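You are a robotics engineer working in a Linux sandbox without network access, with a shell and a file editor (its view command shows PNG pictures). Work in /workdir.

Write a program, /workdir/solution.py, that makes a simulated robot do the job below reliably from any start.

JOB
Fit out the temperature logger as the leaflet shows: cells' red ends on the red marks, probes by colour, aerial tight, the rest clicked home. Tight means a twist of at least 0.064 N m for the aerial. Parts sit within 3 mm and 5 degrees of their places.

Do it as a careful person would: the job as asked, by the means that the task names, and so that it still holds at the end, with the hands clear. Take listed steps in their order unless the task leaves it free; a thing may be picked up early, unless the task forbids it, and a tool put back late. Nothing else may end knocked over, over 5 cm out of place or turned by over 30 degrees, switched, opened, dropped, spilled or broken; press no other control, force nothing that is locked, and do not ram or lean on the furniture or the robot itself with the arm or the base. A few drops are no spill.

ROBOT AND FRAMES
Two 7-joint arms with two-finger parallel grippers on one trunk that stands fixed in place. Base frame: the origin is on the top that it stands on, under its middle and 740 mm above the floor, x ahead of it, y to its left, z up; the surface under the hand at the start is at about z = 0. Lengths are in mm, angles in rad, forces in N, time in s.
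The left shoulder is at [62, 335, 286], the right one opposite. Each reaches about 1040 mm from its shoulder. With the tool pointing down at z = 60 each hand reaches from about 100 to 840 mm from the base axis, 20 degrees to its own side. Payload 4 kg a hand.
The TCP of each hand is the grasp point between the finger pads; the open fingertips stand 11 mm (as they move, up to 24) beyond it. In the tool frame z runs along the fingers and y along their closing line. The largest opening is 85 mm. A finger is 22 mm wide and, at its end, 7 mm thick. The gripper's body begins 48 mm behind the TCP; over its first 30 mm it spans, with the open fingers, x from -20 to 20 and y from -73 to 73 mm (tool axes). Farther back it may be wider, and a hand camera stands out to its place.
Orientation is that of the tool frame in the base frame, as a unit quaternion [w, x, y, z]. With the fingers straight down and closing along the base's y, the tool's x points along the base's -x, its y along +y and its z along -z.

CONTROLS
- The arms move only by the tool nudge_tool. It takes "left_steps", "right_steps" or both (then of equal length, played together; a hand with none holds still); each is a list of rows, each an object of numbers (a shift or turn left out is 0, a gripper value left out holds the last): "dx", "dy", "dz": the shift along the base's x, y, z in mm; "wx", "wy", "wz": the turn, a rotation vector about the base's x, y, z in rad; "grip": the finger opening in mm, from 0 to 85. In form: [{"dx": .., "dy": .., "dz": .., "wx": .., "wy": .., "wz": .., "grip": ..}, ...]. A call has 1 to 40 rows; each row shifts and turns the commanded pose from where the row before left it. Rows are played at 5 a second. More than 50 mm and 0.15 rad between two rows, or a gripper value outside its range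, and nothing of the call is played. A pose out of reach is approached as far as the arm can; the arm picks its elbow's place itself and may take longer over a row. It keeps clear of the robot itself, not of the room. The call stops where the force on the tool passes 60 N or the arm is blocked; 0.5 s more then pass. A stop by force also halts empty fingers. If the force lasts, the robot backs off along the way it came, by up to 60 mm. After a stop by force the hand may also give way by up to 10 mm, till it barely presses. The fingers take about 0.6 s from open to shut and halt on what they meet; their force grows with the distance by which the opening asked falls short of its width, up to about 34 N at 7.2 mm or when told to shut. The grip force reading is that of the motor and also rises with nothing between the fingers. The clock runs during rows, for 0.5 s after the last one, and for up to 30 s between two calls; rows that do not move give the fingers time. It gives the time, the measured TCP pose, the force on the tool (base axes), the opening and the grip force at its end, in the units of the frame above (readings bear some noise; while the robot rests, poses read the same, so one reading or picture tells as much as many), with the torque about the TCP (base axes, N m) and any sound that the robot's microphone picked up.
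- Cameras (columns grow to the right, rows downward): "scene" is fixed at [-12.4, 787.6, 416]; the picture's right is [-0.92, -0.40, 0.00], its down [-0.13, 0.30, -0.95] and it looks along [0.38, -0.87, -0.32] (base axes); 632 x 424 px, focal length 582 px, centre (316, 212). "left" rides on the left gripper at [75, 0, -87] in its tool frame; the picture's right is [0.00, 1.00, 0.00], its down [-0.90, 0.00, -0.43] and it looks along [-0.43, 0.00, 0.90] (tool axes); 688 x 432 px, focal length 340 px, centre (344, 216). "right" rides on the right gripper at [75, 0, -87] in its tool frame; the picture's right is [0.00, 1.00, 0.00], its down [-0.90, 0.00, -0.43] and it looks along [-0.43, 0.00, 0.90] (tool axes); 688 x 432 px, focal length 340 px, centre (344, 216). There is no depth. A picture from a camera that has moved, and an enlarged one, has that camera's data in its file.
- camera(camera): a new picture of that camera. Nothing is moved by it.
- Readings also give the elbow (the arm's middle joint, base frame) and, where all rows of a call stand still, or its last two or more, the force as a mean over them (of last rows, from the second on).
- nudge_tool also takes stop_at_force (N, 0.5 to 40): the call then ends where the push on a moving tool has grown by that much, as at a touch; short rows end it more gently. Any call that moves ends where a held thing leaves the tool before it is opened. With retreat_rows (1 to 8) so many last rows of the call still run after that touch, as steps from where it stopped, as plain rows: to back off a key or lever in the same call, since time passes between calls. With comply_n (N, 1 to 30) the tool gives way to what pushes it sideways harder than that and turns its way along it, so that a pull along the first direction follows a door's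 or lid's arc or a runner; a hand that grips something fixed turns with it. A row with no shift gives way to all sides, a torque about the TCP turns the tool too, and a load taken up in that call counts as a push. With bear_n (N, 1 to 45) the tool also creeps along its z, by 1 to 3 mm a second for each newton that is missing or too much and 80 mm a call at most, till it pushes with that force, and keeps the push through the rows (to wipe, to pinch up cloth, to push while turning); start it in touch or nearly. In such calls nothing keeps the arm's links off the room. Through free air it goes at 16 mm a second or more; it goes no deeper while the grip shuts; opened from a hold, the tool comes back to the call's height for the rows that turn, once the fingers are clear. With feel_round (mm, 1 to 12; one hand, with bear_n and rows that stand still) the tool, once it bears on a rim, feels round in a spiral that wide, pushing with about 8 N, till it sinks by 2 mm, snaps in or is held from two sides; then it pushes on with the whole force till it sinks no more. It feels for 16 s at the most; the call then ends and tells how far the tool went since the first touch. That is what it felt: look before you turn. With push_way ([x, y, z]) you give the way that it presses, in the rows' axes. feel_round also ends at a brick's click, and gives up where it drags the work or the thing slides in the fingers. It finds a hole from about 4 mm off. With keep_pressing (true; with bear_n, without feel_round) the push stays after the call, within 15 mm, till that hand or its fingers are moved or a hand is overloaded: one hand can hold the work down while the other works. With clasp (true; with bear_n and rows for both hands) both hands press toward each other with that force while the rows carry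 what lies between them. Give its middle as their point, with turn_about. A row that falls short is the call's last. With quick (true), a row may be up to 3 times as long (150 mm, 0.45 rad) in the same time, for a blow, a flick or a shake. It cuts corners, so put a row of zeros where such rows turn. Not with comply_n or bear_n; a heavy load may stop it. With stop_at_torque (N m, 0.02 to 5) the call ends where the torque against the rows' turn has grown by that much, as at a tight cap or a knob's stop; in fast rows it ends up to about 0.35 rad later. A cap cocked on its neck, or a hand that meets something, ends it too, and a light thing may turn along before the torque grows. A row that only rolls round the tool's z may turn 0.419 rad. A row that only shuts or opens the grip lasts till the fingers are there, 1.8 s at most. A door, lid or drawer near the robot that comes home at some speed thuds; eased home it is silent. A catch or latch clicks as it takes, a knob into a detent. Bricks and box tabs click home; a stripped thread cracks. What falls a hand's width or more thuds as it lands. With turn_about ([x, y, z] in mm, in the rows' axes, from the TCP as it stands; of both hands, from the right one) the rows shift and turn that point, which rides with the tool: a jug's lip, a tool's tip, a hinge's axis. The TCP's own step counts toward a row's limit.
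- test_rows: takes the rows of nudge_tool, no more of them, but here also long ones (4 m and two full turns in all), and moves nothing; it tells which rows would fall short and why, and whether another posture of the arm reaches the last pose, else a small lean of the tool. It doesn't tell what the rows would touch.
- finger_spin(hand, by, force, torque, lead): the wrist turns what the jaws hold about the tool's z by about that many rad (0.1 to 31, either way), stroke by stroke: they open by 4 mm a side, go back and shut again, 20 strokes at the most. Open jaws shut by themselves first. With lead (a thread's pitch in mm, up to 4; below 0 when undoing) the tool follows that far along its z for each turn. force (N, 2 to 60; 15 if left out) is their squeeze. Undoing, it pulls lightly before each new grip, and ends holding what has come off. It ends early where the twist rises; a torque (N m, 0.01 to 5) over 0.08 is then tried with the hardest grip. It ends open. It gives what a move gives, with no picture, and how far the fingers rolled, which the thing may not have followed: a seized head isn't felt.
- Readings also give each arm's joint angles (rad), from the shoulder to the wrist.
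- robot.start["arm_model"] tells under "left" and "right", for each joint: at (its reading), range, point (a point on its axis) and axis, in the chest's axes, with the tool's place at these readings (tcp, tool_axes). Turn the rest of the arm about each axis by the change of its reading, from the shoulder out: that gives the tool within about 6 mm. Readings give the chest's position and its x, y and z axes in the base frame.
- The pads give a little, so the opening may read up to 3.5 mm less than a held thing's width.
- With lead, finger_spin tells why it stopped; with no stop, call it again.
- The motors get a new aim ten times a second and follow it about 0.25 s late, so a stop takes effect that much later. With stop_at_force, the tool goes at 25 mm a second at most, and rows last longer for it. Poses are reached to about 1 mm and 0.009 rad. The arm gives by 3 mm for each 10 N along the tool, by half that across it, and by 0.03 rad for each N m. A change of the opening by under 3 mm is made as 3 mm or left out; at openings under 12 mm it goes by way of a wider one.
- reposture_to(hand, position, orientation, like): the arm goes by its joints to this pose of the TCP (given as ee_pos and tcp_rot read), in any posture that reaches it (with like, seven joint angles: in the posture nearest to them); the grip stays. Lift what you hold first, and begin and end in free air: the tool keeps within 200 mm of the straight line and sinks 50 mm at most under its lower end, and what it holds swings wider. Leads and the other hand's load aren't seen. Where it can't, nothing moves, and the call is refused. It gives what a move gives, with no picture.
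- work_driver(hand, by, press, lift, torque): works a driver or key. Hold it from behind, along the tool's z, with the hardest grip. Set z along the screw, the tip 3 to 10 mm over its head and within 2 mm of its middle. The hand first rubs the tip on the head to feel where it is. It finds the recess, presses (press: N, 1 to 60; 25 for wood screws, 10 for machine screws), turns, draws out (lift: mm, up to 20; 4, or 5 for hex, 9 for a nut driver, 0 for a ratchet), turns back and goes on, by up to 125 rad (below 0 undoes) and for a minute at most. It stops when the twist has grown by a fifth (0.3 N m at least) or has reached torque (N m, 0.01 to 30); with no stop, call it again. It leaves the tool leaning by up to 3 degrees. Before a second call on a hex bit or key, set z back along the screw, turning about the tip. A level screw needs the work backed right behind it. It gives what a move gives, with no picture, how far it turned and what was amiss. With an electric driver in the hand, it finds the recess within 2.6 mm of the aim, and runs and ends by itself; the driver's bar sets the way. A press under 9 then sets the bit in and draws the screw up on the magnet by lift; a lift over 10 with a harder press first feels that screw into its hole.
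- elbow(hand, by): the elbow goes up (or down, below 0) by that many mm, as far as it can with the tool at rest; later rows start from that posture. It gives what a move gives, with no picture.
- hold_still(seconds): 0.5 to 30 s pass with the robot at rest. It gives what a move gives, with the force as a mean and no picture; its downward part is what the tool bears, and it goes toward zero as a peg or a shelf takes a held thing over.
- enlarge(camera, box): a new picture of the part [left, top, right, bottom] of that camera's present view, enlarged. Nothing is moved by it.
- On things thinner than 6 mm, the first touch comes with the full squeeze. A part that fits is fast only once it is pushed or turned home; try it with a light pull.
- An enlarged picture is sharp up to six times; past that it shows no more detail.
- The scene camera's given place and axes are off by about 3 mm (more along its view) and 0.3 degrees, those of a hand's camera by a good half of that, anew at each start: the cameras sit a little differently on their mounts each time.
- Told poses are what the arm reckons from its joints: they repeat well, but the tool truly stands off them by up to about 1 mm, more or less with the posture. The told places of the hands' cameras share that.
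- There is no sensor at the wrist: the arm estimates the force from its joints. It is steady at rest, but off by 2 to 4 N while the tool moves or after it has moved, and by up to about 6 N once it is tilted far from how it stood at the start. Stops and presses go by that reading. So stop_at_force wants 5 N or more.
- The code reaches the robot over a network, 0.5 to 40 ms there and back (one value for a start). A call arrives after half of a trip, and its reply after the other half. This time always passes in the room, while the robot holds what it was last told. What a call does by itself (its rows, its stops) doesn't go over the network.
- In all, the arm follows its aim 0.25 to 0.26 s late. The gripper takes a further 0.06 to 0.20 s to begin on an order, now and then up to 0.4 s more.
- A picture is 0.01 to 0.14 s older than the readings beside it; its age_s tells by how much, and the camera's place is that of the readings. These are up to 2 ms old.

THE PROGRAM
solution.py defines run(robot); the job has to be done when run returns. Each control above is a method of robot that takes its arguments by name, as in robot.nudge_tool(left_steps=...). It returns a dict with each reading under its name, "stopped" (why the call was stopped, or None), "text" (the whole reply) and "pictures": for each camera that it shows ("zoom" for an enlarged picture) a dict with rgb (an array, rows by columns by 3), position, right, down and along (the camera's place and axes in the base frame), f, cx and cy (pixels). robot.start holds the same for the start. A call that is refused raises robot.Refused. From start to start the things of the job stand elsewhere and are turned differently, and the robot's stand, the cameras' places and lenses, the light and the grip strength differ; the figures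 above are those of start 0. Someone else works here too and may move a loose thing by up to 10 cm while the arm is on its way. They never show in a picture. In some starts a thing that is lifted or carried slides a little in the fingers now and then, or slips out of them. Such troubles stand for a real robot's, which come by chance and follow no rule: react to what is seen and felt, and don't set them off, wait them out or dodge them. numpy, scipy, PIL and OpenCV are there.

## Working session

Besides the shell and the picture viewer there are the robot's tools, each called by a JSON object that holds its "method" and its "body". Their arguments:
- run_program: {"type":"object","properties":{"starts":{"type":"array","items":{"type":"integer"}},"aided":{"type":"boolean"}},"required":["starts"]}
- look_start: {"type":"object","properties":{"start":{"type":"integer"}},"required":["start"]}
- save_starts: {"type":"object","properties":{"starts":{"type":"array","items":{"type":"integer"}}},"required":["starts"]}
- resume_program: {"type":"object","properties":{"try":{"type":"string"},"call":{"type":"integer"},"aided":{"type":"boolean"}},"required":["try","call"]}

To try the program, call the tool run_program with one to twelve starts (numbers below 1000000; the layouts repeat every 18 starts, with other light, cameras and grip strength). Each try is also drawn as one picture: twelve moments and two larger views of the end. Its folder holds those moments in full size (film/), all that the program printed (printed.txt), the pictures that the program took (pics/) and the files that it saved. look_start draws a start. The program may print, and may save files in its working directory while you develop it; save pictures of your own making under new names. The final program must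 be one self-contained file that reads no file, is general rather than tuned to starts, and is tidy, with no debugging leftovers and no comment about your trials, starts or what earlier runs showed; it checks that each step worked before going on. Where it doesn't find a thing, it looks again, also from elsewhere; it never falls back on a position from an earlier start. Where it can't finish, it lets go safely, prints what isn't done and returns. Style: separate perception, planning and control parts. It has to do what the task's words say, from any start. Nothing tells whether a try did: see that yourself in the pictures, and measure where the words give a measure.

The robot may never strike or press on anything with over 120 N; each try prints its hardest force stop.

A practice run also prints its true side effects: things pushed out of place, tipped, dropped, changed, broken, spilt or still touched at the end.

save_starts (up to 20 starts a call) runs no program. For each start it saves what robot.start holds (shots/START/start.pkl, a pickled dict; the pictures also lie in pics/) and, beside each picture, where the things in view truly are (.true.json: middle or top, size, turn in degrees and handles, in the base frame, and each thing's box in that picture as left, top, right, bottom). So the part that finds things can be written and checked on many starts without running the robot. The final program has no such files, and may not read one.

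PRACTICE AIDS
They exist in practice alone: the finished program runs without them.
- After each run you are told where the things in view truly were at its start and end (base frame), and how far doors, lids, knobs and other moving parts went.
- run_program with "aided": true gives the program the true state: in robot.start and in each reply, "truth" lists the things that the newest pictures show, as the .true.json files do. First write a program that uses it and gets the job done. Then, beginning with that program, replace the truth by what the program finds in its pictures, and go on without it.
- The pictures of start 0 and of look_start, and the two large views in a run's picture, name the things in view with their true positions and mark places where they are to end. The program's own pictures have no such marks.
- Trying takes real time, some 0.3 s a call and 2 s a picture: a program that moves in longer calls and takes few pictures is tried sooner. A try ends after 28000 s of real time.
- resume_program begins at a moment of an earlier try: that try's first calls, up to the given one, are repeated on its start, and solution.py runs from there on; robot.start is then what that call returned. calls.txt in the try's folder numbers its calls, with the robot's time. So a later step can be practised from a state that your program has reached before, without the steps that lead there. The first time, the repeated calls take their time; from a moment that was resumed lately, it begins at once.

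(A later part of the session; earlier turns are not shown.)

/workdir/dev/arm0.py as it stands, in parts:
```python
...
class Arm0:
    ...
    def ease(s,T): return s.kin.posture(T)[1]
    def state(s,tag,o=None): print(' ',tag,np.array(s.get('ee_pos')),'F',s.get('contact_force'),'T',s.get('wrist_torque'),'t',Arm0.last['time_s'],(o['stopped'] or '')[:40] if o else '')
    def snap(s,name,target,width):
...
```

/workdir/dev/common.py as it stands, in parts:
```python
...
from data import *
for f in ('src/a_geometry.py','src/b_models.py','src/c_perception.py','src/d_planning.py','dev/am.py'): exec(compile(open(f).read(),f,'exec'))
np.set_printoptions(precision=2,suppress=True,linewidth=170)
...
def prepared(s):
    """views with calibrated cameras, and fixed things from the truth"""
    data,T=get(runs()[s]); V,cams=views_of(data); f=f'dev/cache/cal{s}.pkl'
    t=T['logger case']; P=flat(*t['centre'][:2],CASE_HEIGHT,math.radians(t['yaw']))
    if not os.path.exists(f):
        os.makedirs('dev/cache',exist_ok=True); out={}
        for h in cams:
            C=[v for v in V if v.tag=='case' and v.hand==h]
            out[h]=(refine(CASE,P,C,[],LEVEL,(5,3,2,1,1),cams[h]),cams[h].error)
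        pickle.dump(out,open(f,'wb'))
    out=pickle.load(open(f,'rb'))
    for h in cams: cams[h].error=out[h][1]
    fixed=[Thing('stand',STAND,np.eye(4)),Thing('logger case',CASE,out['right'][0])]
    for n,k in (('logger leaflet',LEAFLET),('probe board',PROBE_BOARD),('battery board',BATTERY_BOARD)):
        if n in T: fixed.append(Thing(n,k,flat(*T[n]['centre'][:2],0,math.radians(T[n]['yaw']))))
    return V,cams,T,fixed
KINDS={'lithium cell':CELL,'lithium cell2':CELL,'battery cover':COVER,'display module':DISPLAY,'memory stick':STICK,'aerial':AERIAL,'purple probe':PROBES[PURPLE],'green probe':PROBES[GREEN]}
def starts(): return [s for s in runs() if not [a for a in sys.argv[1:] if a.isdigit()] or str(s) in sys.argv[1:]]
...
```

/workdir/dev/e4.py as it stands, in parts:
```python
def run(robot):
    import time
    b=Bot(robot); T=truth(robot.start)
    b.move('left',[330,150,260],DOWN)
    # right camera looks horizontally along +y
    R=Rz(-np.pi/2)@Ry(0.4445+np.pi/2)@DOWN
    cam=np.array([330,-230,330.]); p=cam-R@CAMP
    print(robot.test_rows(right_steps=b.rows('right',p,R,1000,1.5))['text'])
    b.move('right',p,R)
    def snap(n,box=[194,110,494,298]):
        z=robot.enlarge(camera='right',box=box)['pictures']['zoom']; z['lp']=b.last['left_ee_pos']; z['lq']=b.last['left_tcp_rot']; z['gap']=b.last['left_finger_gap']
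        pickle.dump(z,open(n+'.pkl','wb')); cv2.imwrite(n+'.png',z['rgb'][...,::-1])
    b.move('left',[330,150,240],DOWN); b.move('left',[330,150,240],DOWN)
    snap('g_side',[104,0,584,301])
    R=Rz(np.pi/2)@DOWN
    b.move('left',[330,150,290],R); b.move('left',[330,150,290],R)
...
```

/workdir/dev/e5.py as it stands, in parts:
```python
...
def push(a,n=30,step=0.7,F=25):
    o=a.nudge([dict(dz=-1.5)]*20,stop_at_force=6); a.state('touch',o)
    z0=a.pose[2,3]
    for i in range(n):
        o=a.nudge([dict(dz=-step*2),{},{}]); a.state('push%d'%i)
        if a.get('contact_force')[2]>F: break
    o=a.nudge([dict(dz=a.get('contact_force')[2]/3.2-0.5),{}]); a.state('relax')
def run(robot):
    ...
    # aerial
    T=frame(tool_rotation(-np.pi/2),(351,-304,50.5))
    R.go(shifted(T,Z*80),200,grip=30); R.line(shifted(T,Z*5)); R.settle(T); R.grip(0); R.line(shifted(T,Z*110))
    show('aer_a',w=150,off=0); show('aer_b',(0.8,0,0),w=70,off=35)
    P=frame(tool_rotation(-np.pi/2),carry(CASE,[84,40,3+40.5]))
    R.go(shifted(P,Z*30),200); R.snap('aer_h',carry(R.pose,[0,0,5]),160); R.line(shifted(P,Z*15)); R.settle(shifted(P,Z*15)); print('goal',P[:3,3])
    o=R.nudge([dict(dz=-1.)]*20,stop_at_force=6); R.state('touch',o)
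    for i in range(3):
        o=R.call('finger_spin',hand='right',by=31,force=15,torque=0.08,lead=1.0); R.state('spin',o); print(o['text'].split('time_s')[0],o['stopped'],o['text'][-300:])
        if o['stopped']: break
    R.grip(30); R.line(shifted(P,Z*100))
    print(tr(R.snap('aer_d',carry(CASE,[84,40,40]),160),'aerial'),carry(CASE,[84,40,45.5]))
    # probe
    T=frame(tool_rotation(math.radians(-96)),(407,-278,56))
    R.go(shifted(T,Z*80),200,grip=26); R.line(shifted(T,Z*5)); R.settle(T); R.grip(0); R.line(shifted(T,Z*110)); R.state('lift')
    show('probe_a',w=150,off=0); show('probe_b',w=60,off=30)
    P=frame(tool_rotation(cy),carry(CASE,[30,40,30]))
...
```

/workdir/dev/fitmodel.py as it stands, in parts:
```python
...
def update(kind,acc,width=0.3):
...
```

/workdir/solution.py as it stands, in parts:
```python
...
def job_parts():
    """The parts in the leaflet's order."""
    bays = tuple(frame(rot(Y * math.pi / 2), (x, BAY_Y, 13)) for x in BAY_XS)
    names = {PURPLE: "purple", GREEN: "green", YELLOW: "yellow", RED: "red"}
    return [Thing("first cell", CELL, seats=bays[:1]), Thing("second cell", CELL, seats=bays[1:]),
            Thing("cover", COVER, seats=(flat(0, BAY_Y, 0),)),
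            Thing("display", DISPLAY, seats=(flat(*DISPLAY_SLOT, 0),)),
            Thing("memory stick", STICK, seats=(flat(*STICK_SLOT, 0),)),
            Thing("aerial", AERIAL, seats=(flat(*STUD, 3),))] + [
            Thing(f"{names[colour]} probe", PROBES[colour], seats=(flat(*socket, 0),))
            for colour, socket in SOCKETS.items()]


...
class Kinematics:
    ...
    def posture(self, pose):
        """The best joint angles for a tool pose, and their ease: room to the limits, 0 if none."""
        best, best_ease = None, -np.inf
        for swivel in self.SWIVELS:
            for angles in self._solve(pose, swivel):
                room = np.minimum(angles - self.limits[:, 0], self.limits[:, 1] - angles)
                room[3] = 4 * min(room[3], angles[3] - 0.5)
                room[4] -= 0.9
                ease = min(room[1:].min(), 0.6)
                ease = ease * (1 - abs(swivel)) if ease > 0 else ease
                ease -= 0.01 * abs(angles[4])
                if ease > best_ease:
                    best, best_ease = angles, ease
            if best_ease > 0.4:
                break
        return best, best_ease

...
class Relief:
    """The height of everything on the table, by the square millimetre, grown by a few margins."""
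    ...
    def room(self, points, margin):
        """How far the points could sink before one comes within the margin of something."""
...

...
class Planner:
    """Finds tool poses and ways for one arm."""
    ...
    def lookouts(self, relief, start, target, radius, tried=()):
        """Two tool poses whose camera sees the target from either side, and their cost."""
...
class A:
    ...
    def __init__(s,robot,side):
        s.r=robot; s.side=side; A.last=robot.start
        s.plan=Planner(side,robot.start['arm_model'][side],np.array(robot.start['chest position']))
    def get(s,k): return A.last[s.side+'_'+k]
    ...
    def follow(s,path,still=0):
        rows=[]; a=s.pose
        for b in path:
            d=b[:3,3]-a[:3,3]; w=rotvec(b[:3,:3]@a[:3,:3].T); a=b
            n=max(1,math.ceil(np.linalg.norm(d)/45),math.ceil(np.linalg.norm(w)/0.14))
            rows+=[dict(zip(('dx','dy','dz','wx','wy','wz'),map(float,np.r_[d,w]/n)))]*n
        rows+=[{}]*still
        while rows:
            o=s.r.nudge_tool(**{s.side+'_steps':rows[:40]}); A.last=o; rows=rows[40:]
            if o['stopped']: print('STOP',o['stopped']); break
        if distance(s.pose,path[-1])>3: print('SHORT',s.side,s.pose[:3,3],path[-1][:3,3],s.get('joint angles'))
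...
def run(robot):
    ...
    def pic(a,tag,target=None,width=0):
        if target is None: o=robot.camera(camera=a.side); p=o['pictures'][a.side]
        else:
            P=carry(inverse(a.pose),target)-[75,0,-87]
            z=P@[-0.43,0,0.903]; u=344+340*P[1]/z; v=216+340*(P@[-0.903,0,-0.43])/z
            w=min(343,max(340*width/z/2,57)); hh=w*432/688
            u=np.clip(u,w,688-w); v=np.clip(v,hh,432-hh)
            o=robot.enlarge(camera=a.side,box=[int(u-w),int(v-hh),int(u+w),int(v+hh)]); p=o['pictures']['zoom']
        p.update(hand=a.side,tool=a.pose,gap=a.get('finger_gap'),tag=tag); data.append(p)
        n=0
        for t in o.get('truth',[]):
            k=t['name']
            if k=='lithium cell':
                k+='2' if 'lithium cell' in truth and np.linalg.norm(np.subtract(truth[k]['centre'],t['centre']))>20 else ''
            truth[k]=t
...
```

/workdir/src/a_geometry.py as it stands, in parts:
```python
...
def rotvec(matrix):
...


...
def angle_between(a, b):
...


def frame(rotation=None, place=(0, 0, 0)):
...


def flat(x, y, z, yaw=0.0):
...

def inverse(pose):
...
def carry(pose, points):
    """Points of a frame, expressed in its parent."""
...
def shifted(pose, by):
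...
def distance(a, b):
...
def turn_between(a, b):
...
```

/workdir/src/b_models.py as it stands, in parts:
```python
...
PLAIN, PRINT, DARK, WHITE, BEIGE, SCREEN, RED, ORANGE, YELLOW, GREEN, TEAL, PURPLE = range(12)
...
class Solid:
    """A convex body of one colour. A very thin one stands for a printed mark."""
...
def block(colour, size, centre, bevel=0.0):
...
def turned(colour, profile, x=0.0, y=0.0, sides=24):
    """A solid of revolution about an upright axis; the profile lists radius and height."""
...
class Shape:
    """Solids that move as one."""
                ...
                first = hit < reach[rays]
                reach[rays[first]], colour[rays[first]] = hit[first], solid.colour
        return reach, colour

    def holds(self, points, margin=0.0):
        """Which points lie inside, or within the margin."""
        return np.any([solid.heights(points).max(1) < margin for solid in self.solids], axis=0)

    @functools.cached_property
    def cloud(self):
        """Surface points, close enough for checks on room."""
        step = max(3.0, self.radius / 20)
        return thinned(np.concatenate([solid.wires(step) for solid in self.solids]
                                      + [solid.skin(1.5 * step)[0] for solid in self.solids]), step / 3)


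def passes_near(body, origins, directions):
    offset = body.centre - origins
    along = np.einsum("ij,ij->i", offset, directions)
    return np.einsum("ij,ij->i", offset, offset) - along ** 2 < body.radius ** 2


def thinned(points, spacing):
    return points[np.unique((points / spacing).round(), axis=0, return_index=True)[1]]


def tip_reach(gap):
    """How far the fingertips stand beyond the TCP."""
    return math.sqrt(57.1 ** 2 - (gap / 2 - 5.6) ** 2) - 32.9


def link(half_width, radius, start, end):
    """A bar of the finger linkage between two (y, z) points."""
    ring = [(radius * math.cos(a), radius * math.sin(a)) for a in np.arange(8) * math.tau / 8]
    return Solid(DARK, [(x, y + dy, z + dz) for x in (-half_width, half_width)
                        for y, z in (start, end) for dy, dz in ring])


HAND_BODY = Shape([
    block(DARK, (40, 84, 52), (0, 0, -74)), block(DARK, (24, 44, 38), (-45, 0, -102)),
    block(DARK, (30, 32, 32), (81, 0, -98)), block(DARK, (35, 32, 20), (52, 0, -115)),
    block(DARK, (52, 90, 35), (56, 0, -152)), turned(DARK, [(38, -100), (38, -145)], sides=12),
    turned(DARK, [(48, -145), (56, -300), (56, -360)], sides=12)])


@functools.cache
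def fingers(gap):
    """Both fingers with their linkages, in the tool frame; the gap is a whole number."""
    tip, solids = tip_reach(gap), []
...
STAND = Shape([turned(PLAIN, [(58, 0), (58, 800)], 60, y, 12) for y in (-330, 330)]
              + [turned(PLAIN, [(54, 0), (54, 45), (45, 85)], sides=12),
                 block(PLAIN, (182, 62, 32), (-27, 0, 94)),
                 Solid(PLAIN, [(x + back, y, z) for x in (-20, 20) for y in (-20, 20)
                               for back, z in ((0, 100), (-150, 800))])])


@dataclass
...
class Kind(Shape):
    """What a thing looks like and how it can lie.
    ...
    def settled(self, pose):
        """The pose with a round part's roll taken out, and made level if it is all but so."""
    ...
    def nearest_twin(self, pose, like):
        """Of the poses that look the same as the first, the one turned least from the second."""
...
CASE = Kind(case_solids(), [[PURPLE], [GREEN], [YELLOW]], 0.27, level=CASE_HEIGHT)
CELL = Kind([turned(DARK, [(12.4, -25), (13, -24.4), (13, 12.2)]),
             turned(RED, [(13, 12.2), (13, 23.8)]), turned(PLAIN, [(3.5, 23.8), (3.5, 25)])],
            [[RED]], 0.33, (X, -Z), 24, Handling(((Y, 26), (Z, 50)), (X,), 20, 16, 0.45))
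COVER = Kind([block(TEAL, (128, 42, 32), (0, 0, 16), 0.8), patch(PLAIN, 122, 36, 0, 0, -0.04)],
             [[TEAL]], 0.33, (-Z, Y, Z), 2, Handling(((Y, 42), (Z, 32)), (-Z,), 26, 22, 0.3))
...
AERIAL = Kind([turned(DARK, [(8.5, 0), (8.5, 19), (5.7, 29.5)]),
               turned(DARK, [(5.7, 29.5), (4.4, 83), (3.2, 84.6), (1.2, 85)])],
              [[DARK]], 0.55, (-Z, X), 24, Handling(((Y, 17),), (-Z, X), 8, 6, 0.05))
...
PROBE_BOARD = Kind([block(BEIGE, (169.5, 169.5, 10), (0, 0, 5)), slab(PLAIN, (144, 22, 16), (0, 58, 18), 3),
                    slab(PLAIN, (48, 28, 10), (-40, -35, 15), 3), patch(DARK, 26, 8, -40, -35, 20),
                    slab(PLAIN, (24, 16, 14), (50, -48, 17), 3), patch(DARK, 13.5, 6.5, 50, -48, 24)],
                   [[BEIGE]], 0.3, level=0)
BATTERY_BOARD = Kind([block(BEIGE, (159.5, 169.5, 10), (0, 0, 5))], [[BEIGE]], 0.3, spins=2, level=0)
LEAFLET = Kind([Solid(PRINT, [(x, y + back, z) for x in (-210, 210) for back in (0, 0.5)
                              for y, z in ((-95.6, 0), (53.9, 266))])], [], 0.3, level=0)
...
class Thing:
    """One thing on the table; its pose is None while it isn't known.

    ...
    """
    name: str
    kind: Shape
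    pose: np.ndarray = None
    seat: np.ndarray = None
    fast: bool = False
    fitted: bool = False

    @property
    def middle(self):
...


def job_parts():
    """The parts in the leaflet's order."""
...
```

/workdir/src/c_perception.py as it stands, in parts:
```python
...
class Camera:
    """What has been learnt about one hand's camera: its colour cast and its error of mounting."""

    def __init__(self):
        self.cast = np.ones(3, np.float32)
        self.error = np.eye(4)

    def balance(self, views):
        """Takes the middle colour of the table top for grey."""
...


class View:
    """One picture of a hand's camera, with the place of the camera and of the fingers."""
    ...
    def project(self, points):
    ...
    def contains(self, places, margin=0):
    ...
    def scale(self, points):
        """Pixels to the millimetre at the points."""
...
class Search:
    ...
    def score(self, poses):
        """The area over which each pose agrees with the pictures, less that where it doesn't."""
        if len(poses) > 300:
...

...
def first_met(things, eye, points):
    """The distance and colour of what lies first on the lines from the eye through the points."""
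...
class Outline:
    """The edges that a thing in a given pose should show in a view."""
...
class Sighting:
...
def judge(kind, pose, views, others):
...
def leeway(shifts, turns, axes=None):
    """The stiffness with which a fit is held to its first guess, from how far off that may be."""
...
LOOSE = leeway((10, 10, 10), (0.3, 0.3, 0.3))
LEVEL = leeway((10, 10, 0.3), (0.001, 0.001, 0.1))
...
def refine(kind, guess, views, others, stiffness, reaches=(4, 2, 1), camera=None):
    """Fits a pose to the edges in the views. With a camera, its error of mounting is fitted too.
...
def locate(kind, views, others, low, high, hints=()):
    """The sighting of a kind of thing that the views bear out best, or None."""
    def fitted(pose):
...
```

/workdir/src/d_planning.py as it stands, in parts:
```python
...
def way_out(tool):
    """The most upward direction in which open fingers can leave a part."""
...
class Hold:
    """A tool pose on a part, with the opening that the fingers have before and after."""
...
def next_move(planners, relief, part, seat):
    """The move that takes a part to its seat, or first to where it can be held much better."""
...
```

View /workdir/view/a.png

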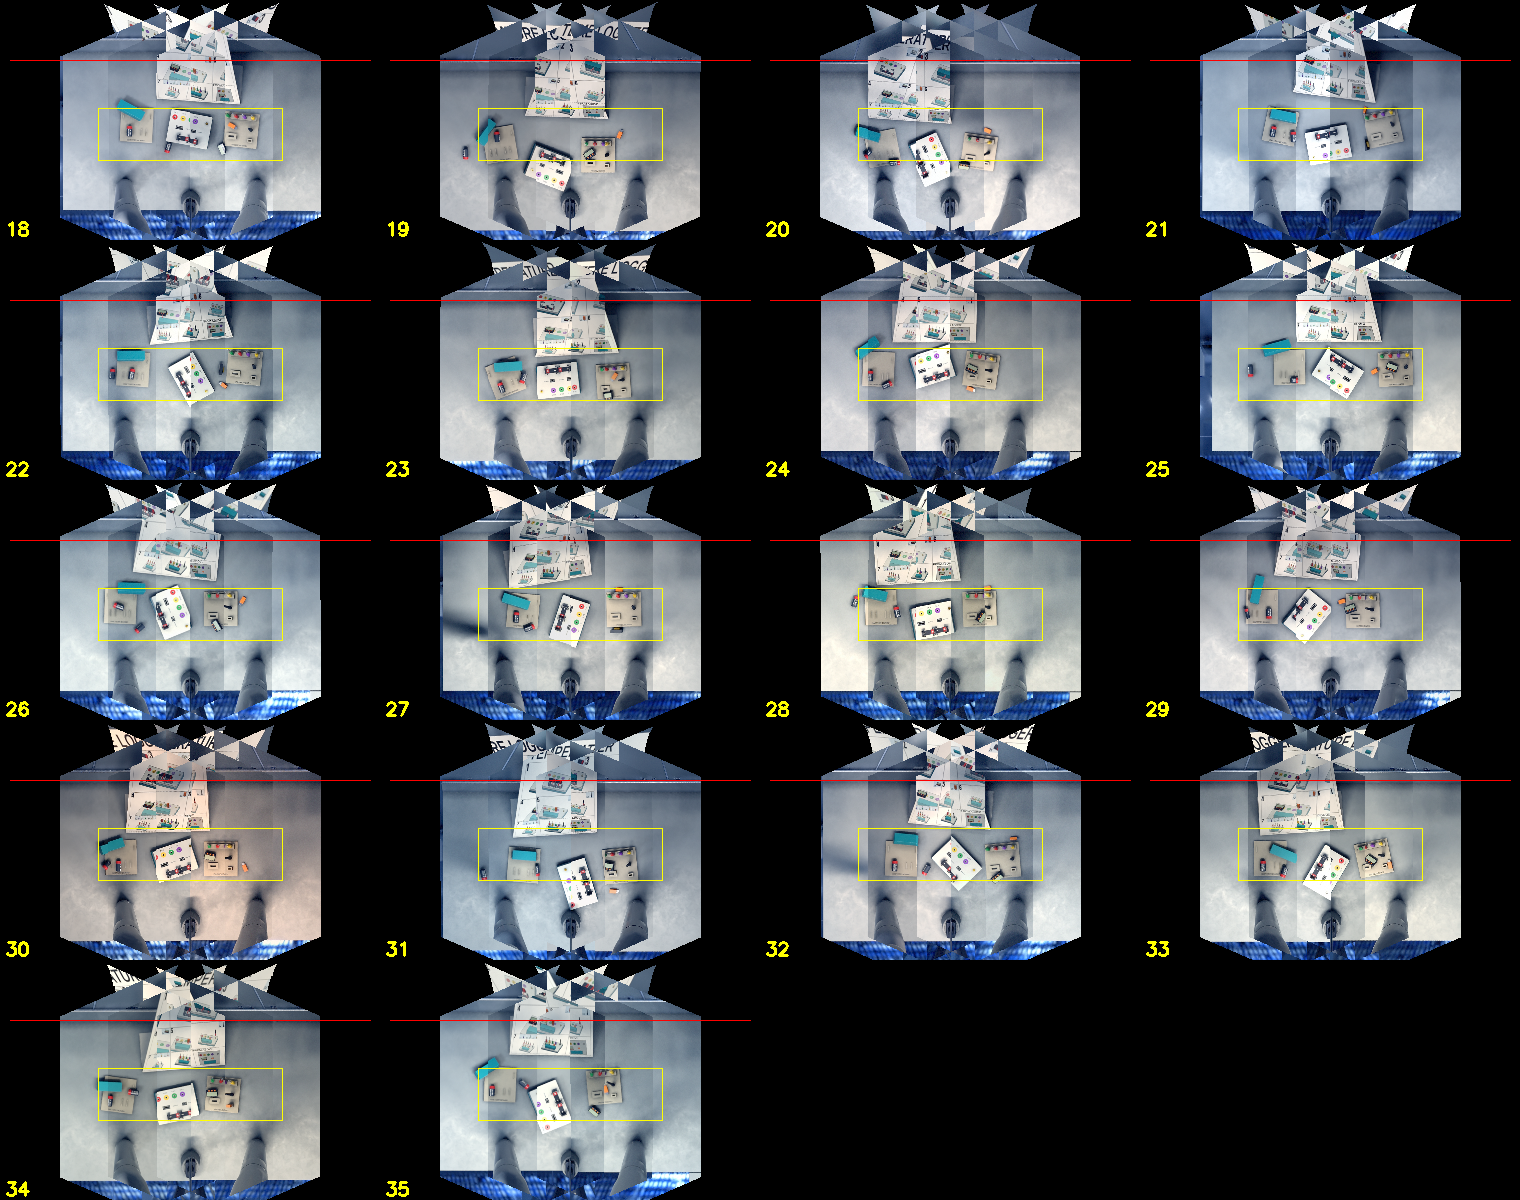

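```bash
cd /workdir && python - <<'EOF'
p='/workdir/src/b_models.py'; s=open(p).read()
s=s.replace('''                               for back, z in ((0, 100), (-150, 800))])])
''','''                               for back, z in ((0, 100), (-150, 800))])])
WALL = Shape([block(PLAIN, (400, 1600, 800), (200, 0, 400))])
'''); open(p,'w').write(s)

p='/workdir/src/c_perception.py'; s=open(p).read()
s=s.replace('''    """What has been learnt about one hand's camera: its colour cast and its error of mounting."""

    def __init__(self):
        self.cast = np.ones(3, np.float32)
        self.error = np.eye(4)
''','''    """What has been learnt about one hand's camera: its colour cast and its error of mounting."""

    def __init__(self):
        self.cast = np.ones(3, np.float32)
        self.error = np.eye(4)
''')
s=s.rstrip('\n')+'''


@functools.cache
def assembly(parts):
    """The case with some parts in their seats, as one kind of thing."""
    added = [Solid(solid.colour, carry(part.seat, solid.corners)) for part in parts for solid in part.kind.solids]
    return Kind(CASE.solids + added, CASE.keys, CASE.proof, level=CASE.level)


class Scene:
    """What is known about the things on the table."""

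    LOW, HIGH = np.array([40.0, -620, 5]), np.array([660.0, 680, 85])

    def __init__(self):
        self.stand = Thing("stand", STAND, np.eye(4))
        self.case, self.leaflet = Thing("case", CASE), Thing("leaflet", LEAFLET)
        self.boards = [Thing("probe board", PROBE_BOARD), Thing("battery board", BATTERY_BOARD)]
        self.parts = job_parts()
        self.phantoms = []

    def known(self, *without):
        things = [self.stand, self.case, self.leaflet, *self.boards, *self.parts]
        return [thing for thing in things if thing.pose is not None and thing not in without]

    def obstacles(self, *without):
        """The things that are known, and the wall, which stands a little way behind the leaflet."""
        return self.known(*without) + [Thing("wall", WALL, flat(self.leaflet.pose[0, 3] + 115, 0, 0))]

    def loose(self):
        """The boards and the parts that are not yet in the case; the dark ones, which are hardest, last."""
        parts = [part for part in self.parts if not part.fitted]
        return self.boards + sorted(parts, key=lambda part: DARK in part.kind.keys[0])

    def seat(self, part):
        return self.case.pose @ part.seat

    def misfit(self, part):
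        """How far a part is from its seat: sideways, upward, and turned."""
        seat = part.kind.nearest_twin(self.seat(part), part.pose)
        offset = part.middle - carry(seat, part.kind.centre)
        return math.hypot(*offset[:2]), offset[2], turn_between(seat, part.pose)

    def place(self, thing, pose):
        thing.pose = pose if thing.kind.level is not None else thing.kind.settled(pose)
        for part in self.parts if thing is self.case else ():
            if part.fitted:
                part.pose = self.seat(part)

    def lose(self, thing):
        """Forgets a thing's pose, and keeps where it was."""
        if thing.pose is not None:
            thing.last_place, thing.pose = thing.middle, None

    def find(self, thing, views, centre=None, spread=None, proof=1.0):
        """Searches the views for a thing, everywhere or round a place, and tells whether it is there."""
        low, high = self.LOW, self.HIGH
        if centre is not None:
            low, high = np.append(centre[:2] - spread, low[2]), np.append(centre[:2] + spread, high[2])
        kind, riders, hints = thing.kind, (), [] if thing.pose is None else [thing.pose]
        if thing is self.case:
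            riders = tuple(part for part in self.parts if part.fitted)
            kind = assembly(riders)
        elif thing is self.leaflet:
            hints = [flat(x, y, 0, math.radians(yaw)) for x in range(400, 760, 25)
                     for y in range(-400, 401, 50) for yaw in range(-130, -49, 8)]
        phantoms = [phantom for phantom in self.phantoms if phantom.kind is kind]
        sighting = locate(kind, views, self.known(thing, *riders) + phantoms, low, high, hints)
        found = sighting is not None and sighting.support > proof * kind.proof
        note("find", thing, sighting and sighting.pose, sighting and sighting.support, found, views)  # DEV
        if found:
            self.place(thing, sighting.pose)
        return found

    def track(self, thing, views, stiffness=None, proof=1.0):
        """Follows a thing that has moved a few millimetres at the most, and tells whether it is there."""
        kind, others = thing.kind, self.known(thing)
        if stiffness is None:
            stiffness = LOOSE if kind.level is None else LEVEL
        sighting = judge(kind, refine(kind, thing.pose, views, others, stiffness), views, others)
        found = sighting.support > proof * kind.proof
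        note("track", thing, sighting.pose, sighting.support, found, views)  # DEV
        if found:
            self.place(thing, sighting.pose)
        return found

    def showing(self, thing, views):
        """The views that show most of a thing, if it is where it is thought to be."""
        points = carry(thing.pose, thing.kind.cloud[::1 + len(thing.kind.cloud) // 60])
        shown = []
        for view in views:
            eye = view.pose[:3, 3]
            free = first_met([view.fingers, *self.known(thing)], eye, points)[0] > np.linalg.norm(points - eye, axis=1) - 3
            if (free & view.contains(view.project(points), 3)).mean() > 0.7:
                shown.append(view)
        return shown

    def review(self, views, *without):
        """Checks the loose things that the views show, and forgets those that are no longer there."""
        for thing in self.loose():
            if thing.pose is not None and thing not in without:
                shown = self.showing(thing, views)
                if len(shown) > 1 and not (self.track(thing, shown) or self.find(thing, shown, thing.middle, 60)):
                    self.lose(thing)

    def calibrate(self, camera, views):
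        """Learns a camera's error of mounting from views of the case, and tells whether that worked."""
        others = self.known(self.case)
        pose = refine(CASE, self.case.pose, views, others, LEVEL, (5, 3, 2, 1, 1), camera)
        support = judge(CASE, pose, views, others).support
        note("calibrate", self.case, pose, support, camera.error[:3, 3], views)  # DEV
        if support > CASE.proof:
            self.place(self.case, pose)
        else:
            camera.error = np.eye(4)
        return support > CASE.proof
'''
open(p,'w').write(s)
p='/workdir/src/b_models.py'; s=open(p).read()
s=s.replace("    seat: np.ndarray = None\n","    last_place: np.ndarray = None\n    seat: np.ndarray = None\n"); open(p,'w').write(s)
EOF
cat > src/e_control.py <<'EOF'


# =====================================================================================
# Control
# =====================================================================================

class Setback(Exception):
    """A step went wrong in a way that a fresh look and another try may mend."""


class Link:
    """The robot, with its latest readings and a count of the clicks that it has heard."""

    def __init__(self, robot):
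        self.robot, self.readings, self.clicks = robot, dict(robot.start), 0

    def call(self, name, **arguments):
        try:
            reply = getattr(self.robot, name)(**arguments)
        except self.robot.Refused as refusal:
            raise Setback(f"{name} was refused: {refusal}") from refusal
        self.readings.update(reply)
        self.clicks += any(sound in str(reply.get("heard")) for sound in ("snap", "click"))
        heard(name, arguments, reply)  # DEV
        return reply


@dataclass
class Load:
    """A part in the fingers: its pose in the tool frame, and the hold in which it was taken."""
    part: Thing
    grasp: np.ndarray
    width: float
    origin: Hold


class Arm:
    """The moves of one arm, with its gripper and its camera."""

    OPEN, HIGH = 85.0, 380.0

    def __init__(self, link, side):
        self.link, self.side, self.camera, self.load = link, side, Camera(), None
        start = link.readings
        self.planner = Planner(side, start["arm_model"][side], np.array(start["chest position"]))
        self.first_view = View(start["pictures"][side], self.camera, self.pose, self.gap)

    def reading(self, name):
        return self.link.readings[f"{self.side}_{name}"]

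    @property
    def pose(self):
        w, x, y, z = self.reading("tcp_rot")
        return frame(Rotation.from_quat([x, y, z, w]).as_matrix(), self.reading("ee_pos"))

    @property
    def gap(self):
        return float(np.clip(self.reading("finger_gap"), 0, self.OPEN))

    def cloud(self, *gaps):
        """Points on the hand and on what it holds, in the tool frame."""
        clouds = [HAND_BODY.cloud] + [fingers(round(gap)).cloud for gap in (self.gap, *gaps) if gap is not None]
        if self.load:
            clouds.append(carry(self.load.grasp, self.load.part.kind.cloud))
        return np.concatenate(clouds)

    def rows(self, path, step=45.0, turn_step=0.14):
        """The rows that lead from where the tool stands through some poses."""
        rows = []
        for before, after in itertools.pairwise([self.pose, *path]):
            change = np.append(after[:3, 3] - before[:3, 3], rotvec(after @ inverse(before)))
            count = max(1, math.ceil(distance(before, after) / step), math.ceil(turn_between(before, after) / turn_step))
            rows += [dict(zip(("dx", "dy", "dz", "wx", "wy", "wz"), (change / count).tolist())) for _ in range(count)]
        return rows

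    def play(self, rows, **options):
        """Plays rows, makes sure that the load is still there, and tells why they stopped, if they did."""
        for first in range(0, len(rows), 40):
            stopped = self.link.call("nudge_tool", **{f"{self.side}_steps": rows[first:first + 40]}, **options)["stopped"]
            self.check_load(stopped)
            if stopped:
                return stopped
        return None

    def check_load(self, stopped):
        if self.load and ("left the tool" in str(stopped) or self.gap < 0.4 * self.load.width):
            part, self.load = self.load.part, None
            part.last_place = self.pose[:3, 3]
            raise Setback(f"the {part.name} slipped out of the fingers")

    def follow(self, path, step=45.0, gap=None):
        """Goes through poses in free air."""
        rows = self.rows(path, step) + [{}, {}]
        if gap is not None:
            rows[0]["grip"] = float(gap)
        stopped = self.play(rows)
        if stopped or distance(self.pose, path[-1]) > 6 or turn_between(self.pose, path[-1]) > 0.06:
            note("short", self.side, stopped, self.pose, path[-1], self.reading("joint angles"))  # DEV
            self.planner.shunned.append(path[-1])
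            raise Setback(f"the {self.side} arm did not get where it was sent")

    def reaches(self, path):
        """Whether the robot itself finds every pose of a way within reach."""
        rows = self.rows(path[::-1 - len(path) // 38][::-1], 1000, 3)
        reply = self.link.call("test_rows", **{f"{self.side}_steps": rows})
        return "fall short" not in reply["text"]

    def reposture(self, goal):
        """Goes by the joints, high over the table, into the usual posture over a goal."""
        self.follow([shifted(self.pose, Z * max(0, self.HIGH - self.pose[2, 3]))])
        over = shifted(goal, Z * max(0, self.HIGH - goal[2, 3]))
        reply = self.link.call("reposture_to", hand=self.side, position=over[:3, 3].tolist(),
                               orientation=np.roll(Rotation.from_matrix(over[:3, :3]).as_quat(), 1).tolist(),
                               like=self.planner.kinematics.posture(over)[0].tolist())
        self.check_load(reply["stopped"])

    def travel(self, relief, goal, gap=None):
        """Goes up, across and down to a pose; the fingers go to their new opening on the way across."""
        for goes_first in (self.planner.station(400, 250), goal, None):
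            way = self.planner.way(relief, self.reading("joint angles"), self.pose, goal, self.cloud(gap))
            if way and self.reaches(way + [goal]):
                break
            note("no way", self.side, bool(way), goal, self.reading("joint angles"))  # DEV
            if goes_first is None:
                self.planner.shunned.append(goal)
                raise Setback(f"the {self.side} arm has no way to its goal")
            self.reposture(goes_first)
        if distance(self.pose, way[0]) > 2:
            self.follow(way[:1], 25)
        self.follow(way[1:], gap=gap)
        if distance(self.pose, goal) > 2:
            self.follow([goal], 20)

    def settle(self, goal, tolerance=0.4):
        """Closes in on a pose that is near by."""
        for _ in range(5):
            if distance(self.pose, goal) < tolerance and turn_between(self.pose, goal) < 0.008:
                break
            self.follow([goal], 8)

    def feel_to(self, goal, force=7.0):
        """Goes toward a pose until something is touched, and tells how far it then is."""
        for _ in range(3):
            before = self.pose
            stopped = self.play(self.rows([goal], 2.5) + [{}], stop_at_force=force)
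            if not stopped or distance(before, self.pose) < 1.5:
                break
        return distance(self.pose, goal)

    def push_down(self, force, rows=8, **options):
        return self.play([{} for _ in range(rows)], bear_n=force, push_way=[0, 0, -1], **options)

    def grip(self, gap):
        if gap > 0:
            self.load = None
        self.play([{"grip": float(gap)}, {}, {}])

    def look(self, target=None, width=None):
        """A view of the hand's camera, enlarged so that it spans a width round the target."""
        if target is None:
            picture = self.link.call("camera", camera=self.side)["pictures"][self.side]
        else:
            view = self.first_view
            size = np.array(view.rgb.shape[1::-1])
            target = carry(view.fingers.pose @ inverse(self.pose), target)
            half = np.clip(width * view.scale(target) / size[0], 1 / 6, 0.99) * size / 2
            middle = np.clip(view.project(target), half, size - half)
            box = np.append(middle - half, middle + half).round().astype(int).tolist()
            picture = self.link.call("enlarge", camera=self.side, box=box)["pictures"]["zoom"]
        return View(picture, self.camera, self.pose, self.gap)


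class Job:
    """Fits the parts one after the other, and checks each."""

    ATTEMPTS = 10
    SURVEYS = ([(320, 40), (320, 280), (320, 520)], [(400, 0), (380, 200), (300, 420)])

    def __init__(self, robot):
        self.link, self.scene = Link(robot), Scene()
        self.arms = {side: Arm(self.link, side) for side in ("left", "right")}
        self.arm = self.arms["right"]
        self.surveys = itertools.cycle(self.SURVEYS)

    # ----- getting about

    def relief(self, *without):
        if self.scene.leaflet.pose is None:
            return Relief([self.scene.stand, Thing("unknown", UNKNOWN, np.eye(4))])
        return Relief(self.scene.obstacles(*without))

    def park(self, arm):
        home = arm.planner.station(320, 520)
        if distance(arm.pose, home) > 10:
            arm.travel(self.relief(), home, Arm.OPEN)

    def use(self, side):
        """Makes one arm the working one; the other waits out of its way."""
        if self.arm.side != side:
            self.park(self.arm)
            self.arm = self.arms[side]
        return self.arm

    def use_nearer(self, place):
        return self.use("left" if place[1] > 70 else "right" if place[1] < -70 else self.arm.side)

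    # ----- looking

    def survey(self):
        """Views of the whole table from both arms."""
        views, stations, relief = [], next(self.surveys), self.relief()
        for side in self.arms:
            arm, taken = self.use(side), []
            for station in stations:
                arm.travel(relief, arm.planner.station(*station), Arm.OPEN)
                taken.append(arm.look())
            arm.camera.balance(taken)
            views += taken
        return views

    def look_at(self, target, height, width, tried=()):
        """Views of a place from three sides, by the working arm or else by the other."""
        relief = self.relief()
        for side in sorted(self.arms, key=lambda side: side != self.arm.side):
            poses = self.arms[side].planner.lookouts(relief, self.arms[side].pose, target, height, tried)
            if poses:
                arm, views = self.use(side), []
                for pose in poses:
                    arm.travel(relief, pose, Arm.OPEN)
                    views.append(arm.look(target, width))
                return views
        raise Setback("there is no place to look from")

    def calibrate(self, side):
        arm, views = self.use(side), []
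        for _ in range(4):
            views += self.look_at(self.scene.case.pose[:3, 3], 250, 420, [view.fingers.pose for view in views])
            if len(views) > 3 and self.scene.calibrate(arm.camera, views[-6:]):
                return
        raise Setback("the case doesn't look as it should")

    def take_stock(self):
        """Finds the case, the leaflet, the boards and the parts."""
        scene, views = self.scene, self.survey()
        if not (scene.find(scene.case, views) and scene.find(scene.leaflet, views)):
            raise Setback("the case and the leaflet are not both to be seen")
        for side in ("right", "left"):
            self.calibrate(side)
        for board in scene.boards:
            scene.find(board, views)
        for board in scene.boards[::-1]:
            if board.pose is not None:
                self.look_round(board.middle, [part for part in scene.parts
                                               if (part.kind in (CELL, COVER)) == (board.kind is BATTERY_BOARD)])
        for thing in scene.loose():
            if thing.pose is None:
                scene.find(thing, views)

    def look_round(self, place, sought, tried=()):
        """Checks all that is round a place, and searches there for things that are missing."""
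        self.use_nearer(place)
        views = self.look_at(place * (1, 1, 0), 340, 620, tried)
        self.scene.review(views)
        for thing in self.scene.loose():
            if thing.pose is None and thing in sought:
                self.scene.find(thing, views, place, 190)

    def look_closely(self, part, tried):
        """Measures a part, and checks what lies near it."""
        scene, radius = self.scene, part.kind.radius
        if not part.fast:
            self.use_nearer(part.middle)
        views = self.look_at(part.middle, 160 + 1.4 * radius, 3.2 * radius + 90, tried)
        tried.append(views[0].fingers.pose)
        if distance(part.pose, scene.case.pose) < 130:
            scene.track(scene.case, views)
        if part.fast and scene.track(part, views) or scene.find(part, views, part.middle, 60):
            scene.review(views, part)
            return True
        scene.phantoms.append(Thing("phantom", part.kind, part.pose))
        scene.lose(part)
        return False

    def examine(self, part):
        """Makes sure of a part's pose; if it isn't where it was, looks round there, then everywhere."""
        scene, tried = self.scene, []
        scene.phantoms.clear()
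        if part.pose is not None and self.look_closely(part, tried):
            return
        scene.phantoms.clear()
        for wide in (False, False, True, True):
            if wide:
                views = self.survey()
                scene.review(views)
                scene.find(part, views, proof=0.6)
            elif part.last_place is not None:
                self.look_round(part.last_place, [part], tried)
            if part.pose is not None and self.look_closely(part, tried):
                return
        raise Setback(f"the {part.name} is not to be seen")

    def find_case(self):
        """Makes sure of the case's pose, wherever it has gone."""
        scene = self.scene
        views = self.look_at(scene.case.pose[:3, 3], 330, 620)
        if not (scene.track(scene.case, views) or scene.find(scene.case, views) or scene.find(scene.case, self.survey())):
            raise Setback("the case is not to be seen")

    # ----- handling

    def pick(self, part, move):
        arm, scene, kind = self.use(move.side), self.scene, part.kind
        grasp, tool = inverse(move.pick.tool) @ part.pose, move.pick.tool
        height = max(30, carry(part.pose, kind.corners)[:, 2].max() + 14 - carry(tool, Z * tip_reach(move.width))[2])
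        relief = self.relief()
        hover = shifted(tool, tool[:3, 2] * height / tool[2, 2])
        hover = shifted(hover, Z * max(0, 10 - relief.room(carry(hover, arm.cloud(move.pick.gap)), 6)))
        arm.travel(relief, hover, move.pick.gap)
        before = part.pose
        if not scene.track(part, [arm.look(part.middle, 3 * kind.radius + 40)], leeway((3, 3, 0.2), (0.01, 0.01, 0.05)), 0.8):
            raise Setback(f"the {part.name} is no longer where it was")
        tool = kind.nearest_twin(part.pose, before) @ inverse(grasp)
        above = shifted(tool, way_out(tool) * height)
        if distance(arm.pose, above) > 8:
            arm.travel(relief, above)
        arm.settle(above, 0.6)
        if arm.feel_to(shifted(tool, way_out(tool) * 2)) > 3:
            raise Setback(f"something is in the way of the fingers at the {part.name}")
        arm.feel_to(tool)
        note("pick at", part, inverse(tool) @ arm.pose, arm.reading("contact_force"))  # DEV
        arm.grip(0)
        note("gripped", arm.gap, move.width)  # DEV
        if not move.width - 4 < arm.gap < move.width + 2.5:
            arm.grip(move.pick.gap)
            raise Setback(f"the fingers did not close on the {part.name} as they should")
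        grasp = inverse(arm.pose) @ tool @ grasp
        grasp[1, 3] -= carry(grasp, kind.centre)[1]
        arm.load = Load(part, grasp, move.width, Hold(arm.pose, move.pick.gap, 0))
        scene.lose(part)
        part.fast = False
        arm.follow([shifted(arm.pose, Z * 22)], 6)

    def put_down(self, hold):
        arm = self.arm
        load = arm.load
        arm.travel(self.relief(), shifted(hold.tool, Z * 20))
        arm.settle(shifted(hold.tool, Z * 20), 0.8)
        arm.feel_to(shifted(hold.tool, -Z), 5)
        load.part.pose = arm.pose @ load.grasp
        arm.grip(hold.gap)

    def aim(self):
        """Looks at the case and at the part in the fingers; gives the tool pose that seats the part."""
        arm, scene, load = self.arm, self.scene, self.arm.load
        part, kind = load.part, load.part.kind
        held = Thing(part.name, kind, arm.pose @ load.grasp)
        views = [arm.look(), arm.look((held.middle + scene.seat(part)[:3, 3]) / 2, 3 * kind.radius + 30)]
        stiffness = leeway((3, 1, 3), (0.01, 0.08, 0.01), arm.pose)
        others = scene.known()
        sighting = judge(kind, refine(kind, held.pose, views[1:], others, stiffness, (5, 2, 1)), views[1:], others)
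        note("in hand", held, inverse(arm.pose) @ sighting.pose, load.grasp, sighting.support, views, sighting.pose)  # DEV
        if sighting.support > 0.6 * kind.proof:
            load.grasp = inverse(arm.pose) @ sighting.pose
        part.pose = arm.pose @ load.grasp
        found = scene.track(scene.case, views, leeway((5, 5, 0.7), (0.001, 0.001, 0.05)), 0.8)
        seat = kind.nearest_twin(scene.seat(part), part.pose)
        part.pose = None
        if not found:
            self.case_in_doubt = True
            raise Setback("the case is no longer where it was")
        return seat @ inverse(load.grasp)

    def insert(self, move):
        arm, part = self.arm, self.arm.load.part
        handling = part.kind.handling
        arm.travel(self.relief(), shifted(move.put.tool, Z * (handling.depth + 16)))
        tool = self.aim()
        note("aim", inverse(move.put.tool) @ tool)  # DEV
        arm.settle(shifted(tool, Z * (handling.depth + 8)), 1.0)
        arm.settle(shifted(tool, Z * (handling.depth + 2.5)), 0.3)
        clicks = self.link.clicks
        left = arm.feel_to(tool, 5)
        note("touch", left, arm.pose[:3, 3] - tool[:3, 3], arm.reading("contact_force"))  # DEV
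        if part.kind is AERIAL:
            self.screw_on(part)
        else:
            arm.push_down(handling.force)
            note("pushed", arm.pose[:3, 3] - tool[:3, 3], arm.reading("contact_force"), self.link.clicks - clicks)  # DEV
            if self.link.clicks == clicks and arm.pose[2, 3] - tool[2, 3] > 3:
                stopped = arm.push_down(handling.force, 3, feel_round=3)
                note("felt", stopped, arm.pose[:3, 3] - tool[:3, 3], arm.reading("contact_force"), self.link.clicks - clicks)  # DEV
            if self.link.clicks == clicks and arm.pose[2, 3] - tool[2, 3] > 0.6 * handling.depth:
                arm.follow([shifted(arm.pose, Z * 20)], 5)
                raise Setback(f"the {part.name} would not go in")
            part.fast = self.link.clicks > clicks
        part.pose = self.scene.seat(part)
        arm.grip(move.put.gap)

    def screw_on(self, part):
        arm = self.arm
        arm.load = None
        for _ in range(6):
            reply = self.link.call("finger_spin", hand=arm.side, by=31, force=15, torque=0.08, lead=1.0)
            note("spin", reply["stopped"], reply.get("fingers rolled"), arm.pose[2, 3], arm.reading("wrist_torque"))  # DEV
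            if reply["stopped"]:
                break
        part.fast = "twist" in str(reply["stopped"])

    def press(self, part):
        """Presses a part that stands in its seat home, with the closed fingertips."""
        raise Setback("no press yet")

    def fit_step(self, part):
        """Looks at a part and does the next thing that it needs."""
        scene = self.scene
        for other in scene.parts:
            if other.pose is None and other is not part:
                self.examine(other)
        self.examine(part)
        sideways, upward, turn = scene.misfit(part)
        note("misfit", part.name, sideways, upward, turn, part.fast)  # DEV
        if sideways < 2.5 and turn < 0.07 and upward < 2 and part.fast:
            part.fitted, part.pose = True, scene.seat(part)
        elif sideways < 3 and turn < 0.2 and upward < part.kind.handling.depth:
            self.press(part)
        else:
            move = next_move([arm.planner for arm in self.arms.values()], self.relief(part), part, scene.seat(part))
            if move is None:
                raise Setback(f"there is no room to take hold of the {part.name}")
            note("move", part.name, move)  # DEV
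            self.pick(part, move)
            if np.allclose(move.goal, scene.seat(part)):
                self.insert(move)
            else:
                self.put_down(move.put)

    def let_go(self):
        """Puts back what the working hand still holds."""
        if self.arm.load:
            self.put_down(self.arm.load.origin)

    def persist(self, step, done):
        """Repeats a step until it is done, and tells whether it is."""
        for _ in range(self.ATTEMPTS):
            try:
                self.let_go()
                step()
            except Setback as setback:
                print(f"Setback: {setback}.")
            if done():
                return True
        return False

    def run(self):
        scene = self.scene
        self.persist(self.take_stock, lambda: scene.boards[0].pose is not None)
        for part in scene.parts:
            if not self.persist(functools.partial(self.fit_step, part), lambda: part.fitted):
                break
            note("fitted", part.name, self.link.readings["time_s"])  # DEV
        self.persist(lambda: self.park(self.arm), lambda: True)
        missing = [part.name for part in scene.parts if not part.fitted]
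        print(f"Not fitted: {', '.join(missing)}." if missing else "All parts are fitted.")


def run(robot):
    Job(robot).run()
EOF
python - <<'EOF'
p='/workdir/src/b_models.py'; s=open(p).read()
s=s.replace("WALL = Shape([block(PLAIN, (400, 1600, 800), (200, 0, 400))])\n","WALL = Shape([block(PLAIN, (400, 1600, 800), (200, 0, 400))])\nUNKNOWN = Shape([block(PLAIN, (500, 1200, 270), (550, 0, 135))])\n"); open(p,'w').write(s)
EOF
cat > dev/log.py <<'EOF'

# ---- development logging (not in the final build)
import pickle, time as _time
np.set_printoptions(precision=1, suppress=True, linewidth=200)
_D = dict(n=0, t=0, truth={}, calls=0, log=open("log.txt", "w"), saves=0)
def _f(v):
    if isinstance(v, Thing): return v.name
    if isinstance(v, Move):
        l = lambda T: round(math.degrees(angle_between(-Z, T[:3, 2])))
        return f"{v.side} w{v.width} cost {v.cost:.2f} ({v.pick.cost:.2f},{v.put.cost:.2f}) lean {l(v.pick.tool)},{l(v.put.tool)} gaps {v.pick.gap},{v.put.gap} to {v.goal[:3,3]}"
    if isinstance(v, np.ndarray) and v.shape == (4, 4): return f"{v[:3,3]}r{np.degrees(rotvec(v))}"
    if isinstance(v, (float, np.floating)): return f"{v:.2f}"
    if isinstance(v, list) and v and isinstance(v[0], View): return f"<{len(v)}v>"
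    return str(v)[:260]
def _save(tag, thing, pose, views):
    _D["saves"] += 1
    ims = []
    for v in views[:3]:
        im = (255 * (v.rgb / 255.) ** 0.7).astype(np.uint8)
        if pose is not None:
            o = Outline(thing.kind, pose, v, [])
            for uv in v.project(o.points): cv2.circle(im, tuple((uv * 16).round().astype(int)), 14, (0, 255, 0), -1, cv2.LINE_AA, 4)
        ims.append(im)
    cv2.imwrite(f"o{_D['saves']:03d}_{tag}_{thing.name.replace(' ', '_')}.jpg", np.hstack(ims)[..., ::-1])
    return _D["saves"]
_NAMES = {"first cell": "lithium cell", "second cell": "lithium cell", "cover": "battery cover", "display": "display module", "case": "logger case", "leaflet": "logger leaflet"}
def _err(thing, pose):
    c = _D["truth"].get(_NAMES.get(thing.name, thing.name))
    if not c or pose is None: return ""
    m = carry(pose, thing.kind.centre) if thing.kind.level is None else pose[:3, 3]
    t = min(c, key=lambda t: np.linalg.norm(m - t["centre"]))
    return f"ERR{m - t['centre']}" if thing.kind.level is None else f"ERR{(m - t['centre'])[:2]}"
def note(tag, *v):
    extra = ""
    if tag in ("find", "track", "calibrate"):
        extra = _err(v[0], v[1]); extra += f" #{_save(tag, v[0], v[1], v[-1])}"
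        v = (v[0], None if v[1] is None else carry(v[1], v[0].kind.centre), None if v[1] is None else f"tilt{math.degrees(angle_between(Z, v[1][:3,2])):.0f}", *v[2:])
    if tag == "in hand":
        k = v[0].kind; a, b = v[1], v[2]
        a = k.nearest_twin(a, b) if k.is_round else a
        extra = f"{_err(v[0], v[5])} #{_save('hand', v[0], v[5], v[4])}"
        v = (v[0], "shift", carry(a, k.centre) - carry(b, k.centre), "turn", np.degrees(rotvec(a @ inverse(b))), v[3])
    line = f"[{_D['calls']} {_D['t']:.0f}s] {tag} " + " ".join(map(_f, v)) + " " + extra
    print(line, file=_D["log"], flush=True)
    if tag in ("short", "no way"): print(line[:200])
def heard(name, arguments, reply):
    _D["calls"] += 1; _D["t"] = reply.get("time_s", _D["t"])
    if "pictures" in reply and name in ("camera", "enlarge"):
        seen = {}
        for t in reply.get("truth", []): seen.setdefault(t["name"], []).append(t)
        _D["truth"].update(seen)
    if name == "test_rows":
        if "short" in reply["text"]: note("test_rows", reply["text"])
    elif reply.get("heard") or (reply.get("stopped") and "stop_at_force" not in arguments) or "feel_round" in arguments:
        note("reply", name, reply.get("heard"), reply.get("stopped"), {k: v for k, v in reply.items() if not k.startswith(("left_", "right_", "chest", "truth", "pictures", "text", "time_s", "stopped", "heard", "stops so"))})
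_print = print
def print(*a, **k):
    _print(*a, **k)
    if "file" not in k: _print(f"[{_D['calls']}]", *a, file=_D["log"], flush=True)
EOF
cat > build.py <<'EOF'
import sys,re
parts=[open(f'/workdir/src/{n}.py').read().strip('\n') for n in ('a_geometry','b_models','c_perception','d_planning','e_control')]
s='\n\n\n'.join(parts)+'\n'
if 'final' in sys.argv: s=''.join(l for l in s.splitlines(True) if not l.rstrip().endswith('# DEV'))
else:
    s+=open('/workdir/dev/log.py').read()
    for a in sys.argv[1:]: s+='\n'+open(a).read()
open('/workdir/solution.py','w').write(s); compile(s,'solution.py','exec'); print(len(s.splitlines()),'lines')
EOF
sed -i "s/^for f in ('src\/a_geometry.py'/def note(*a): pass\nfor f in ('src\/a_geometry.py'/" dev/common.py; python build.py
```

```text
1897 lines
```

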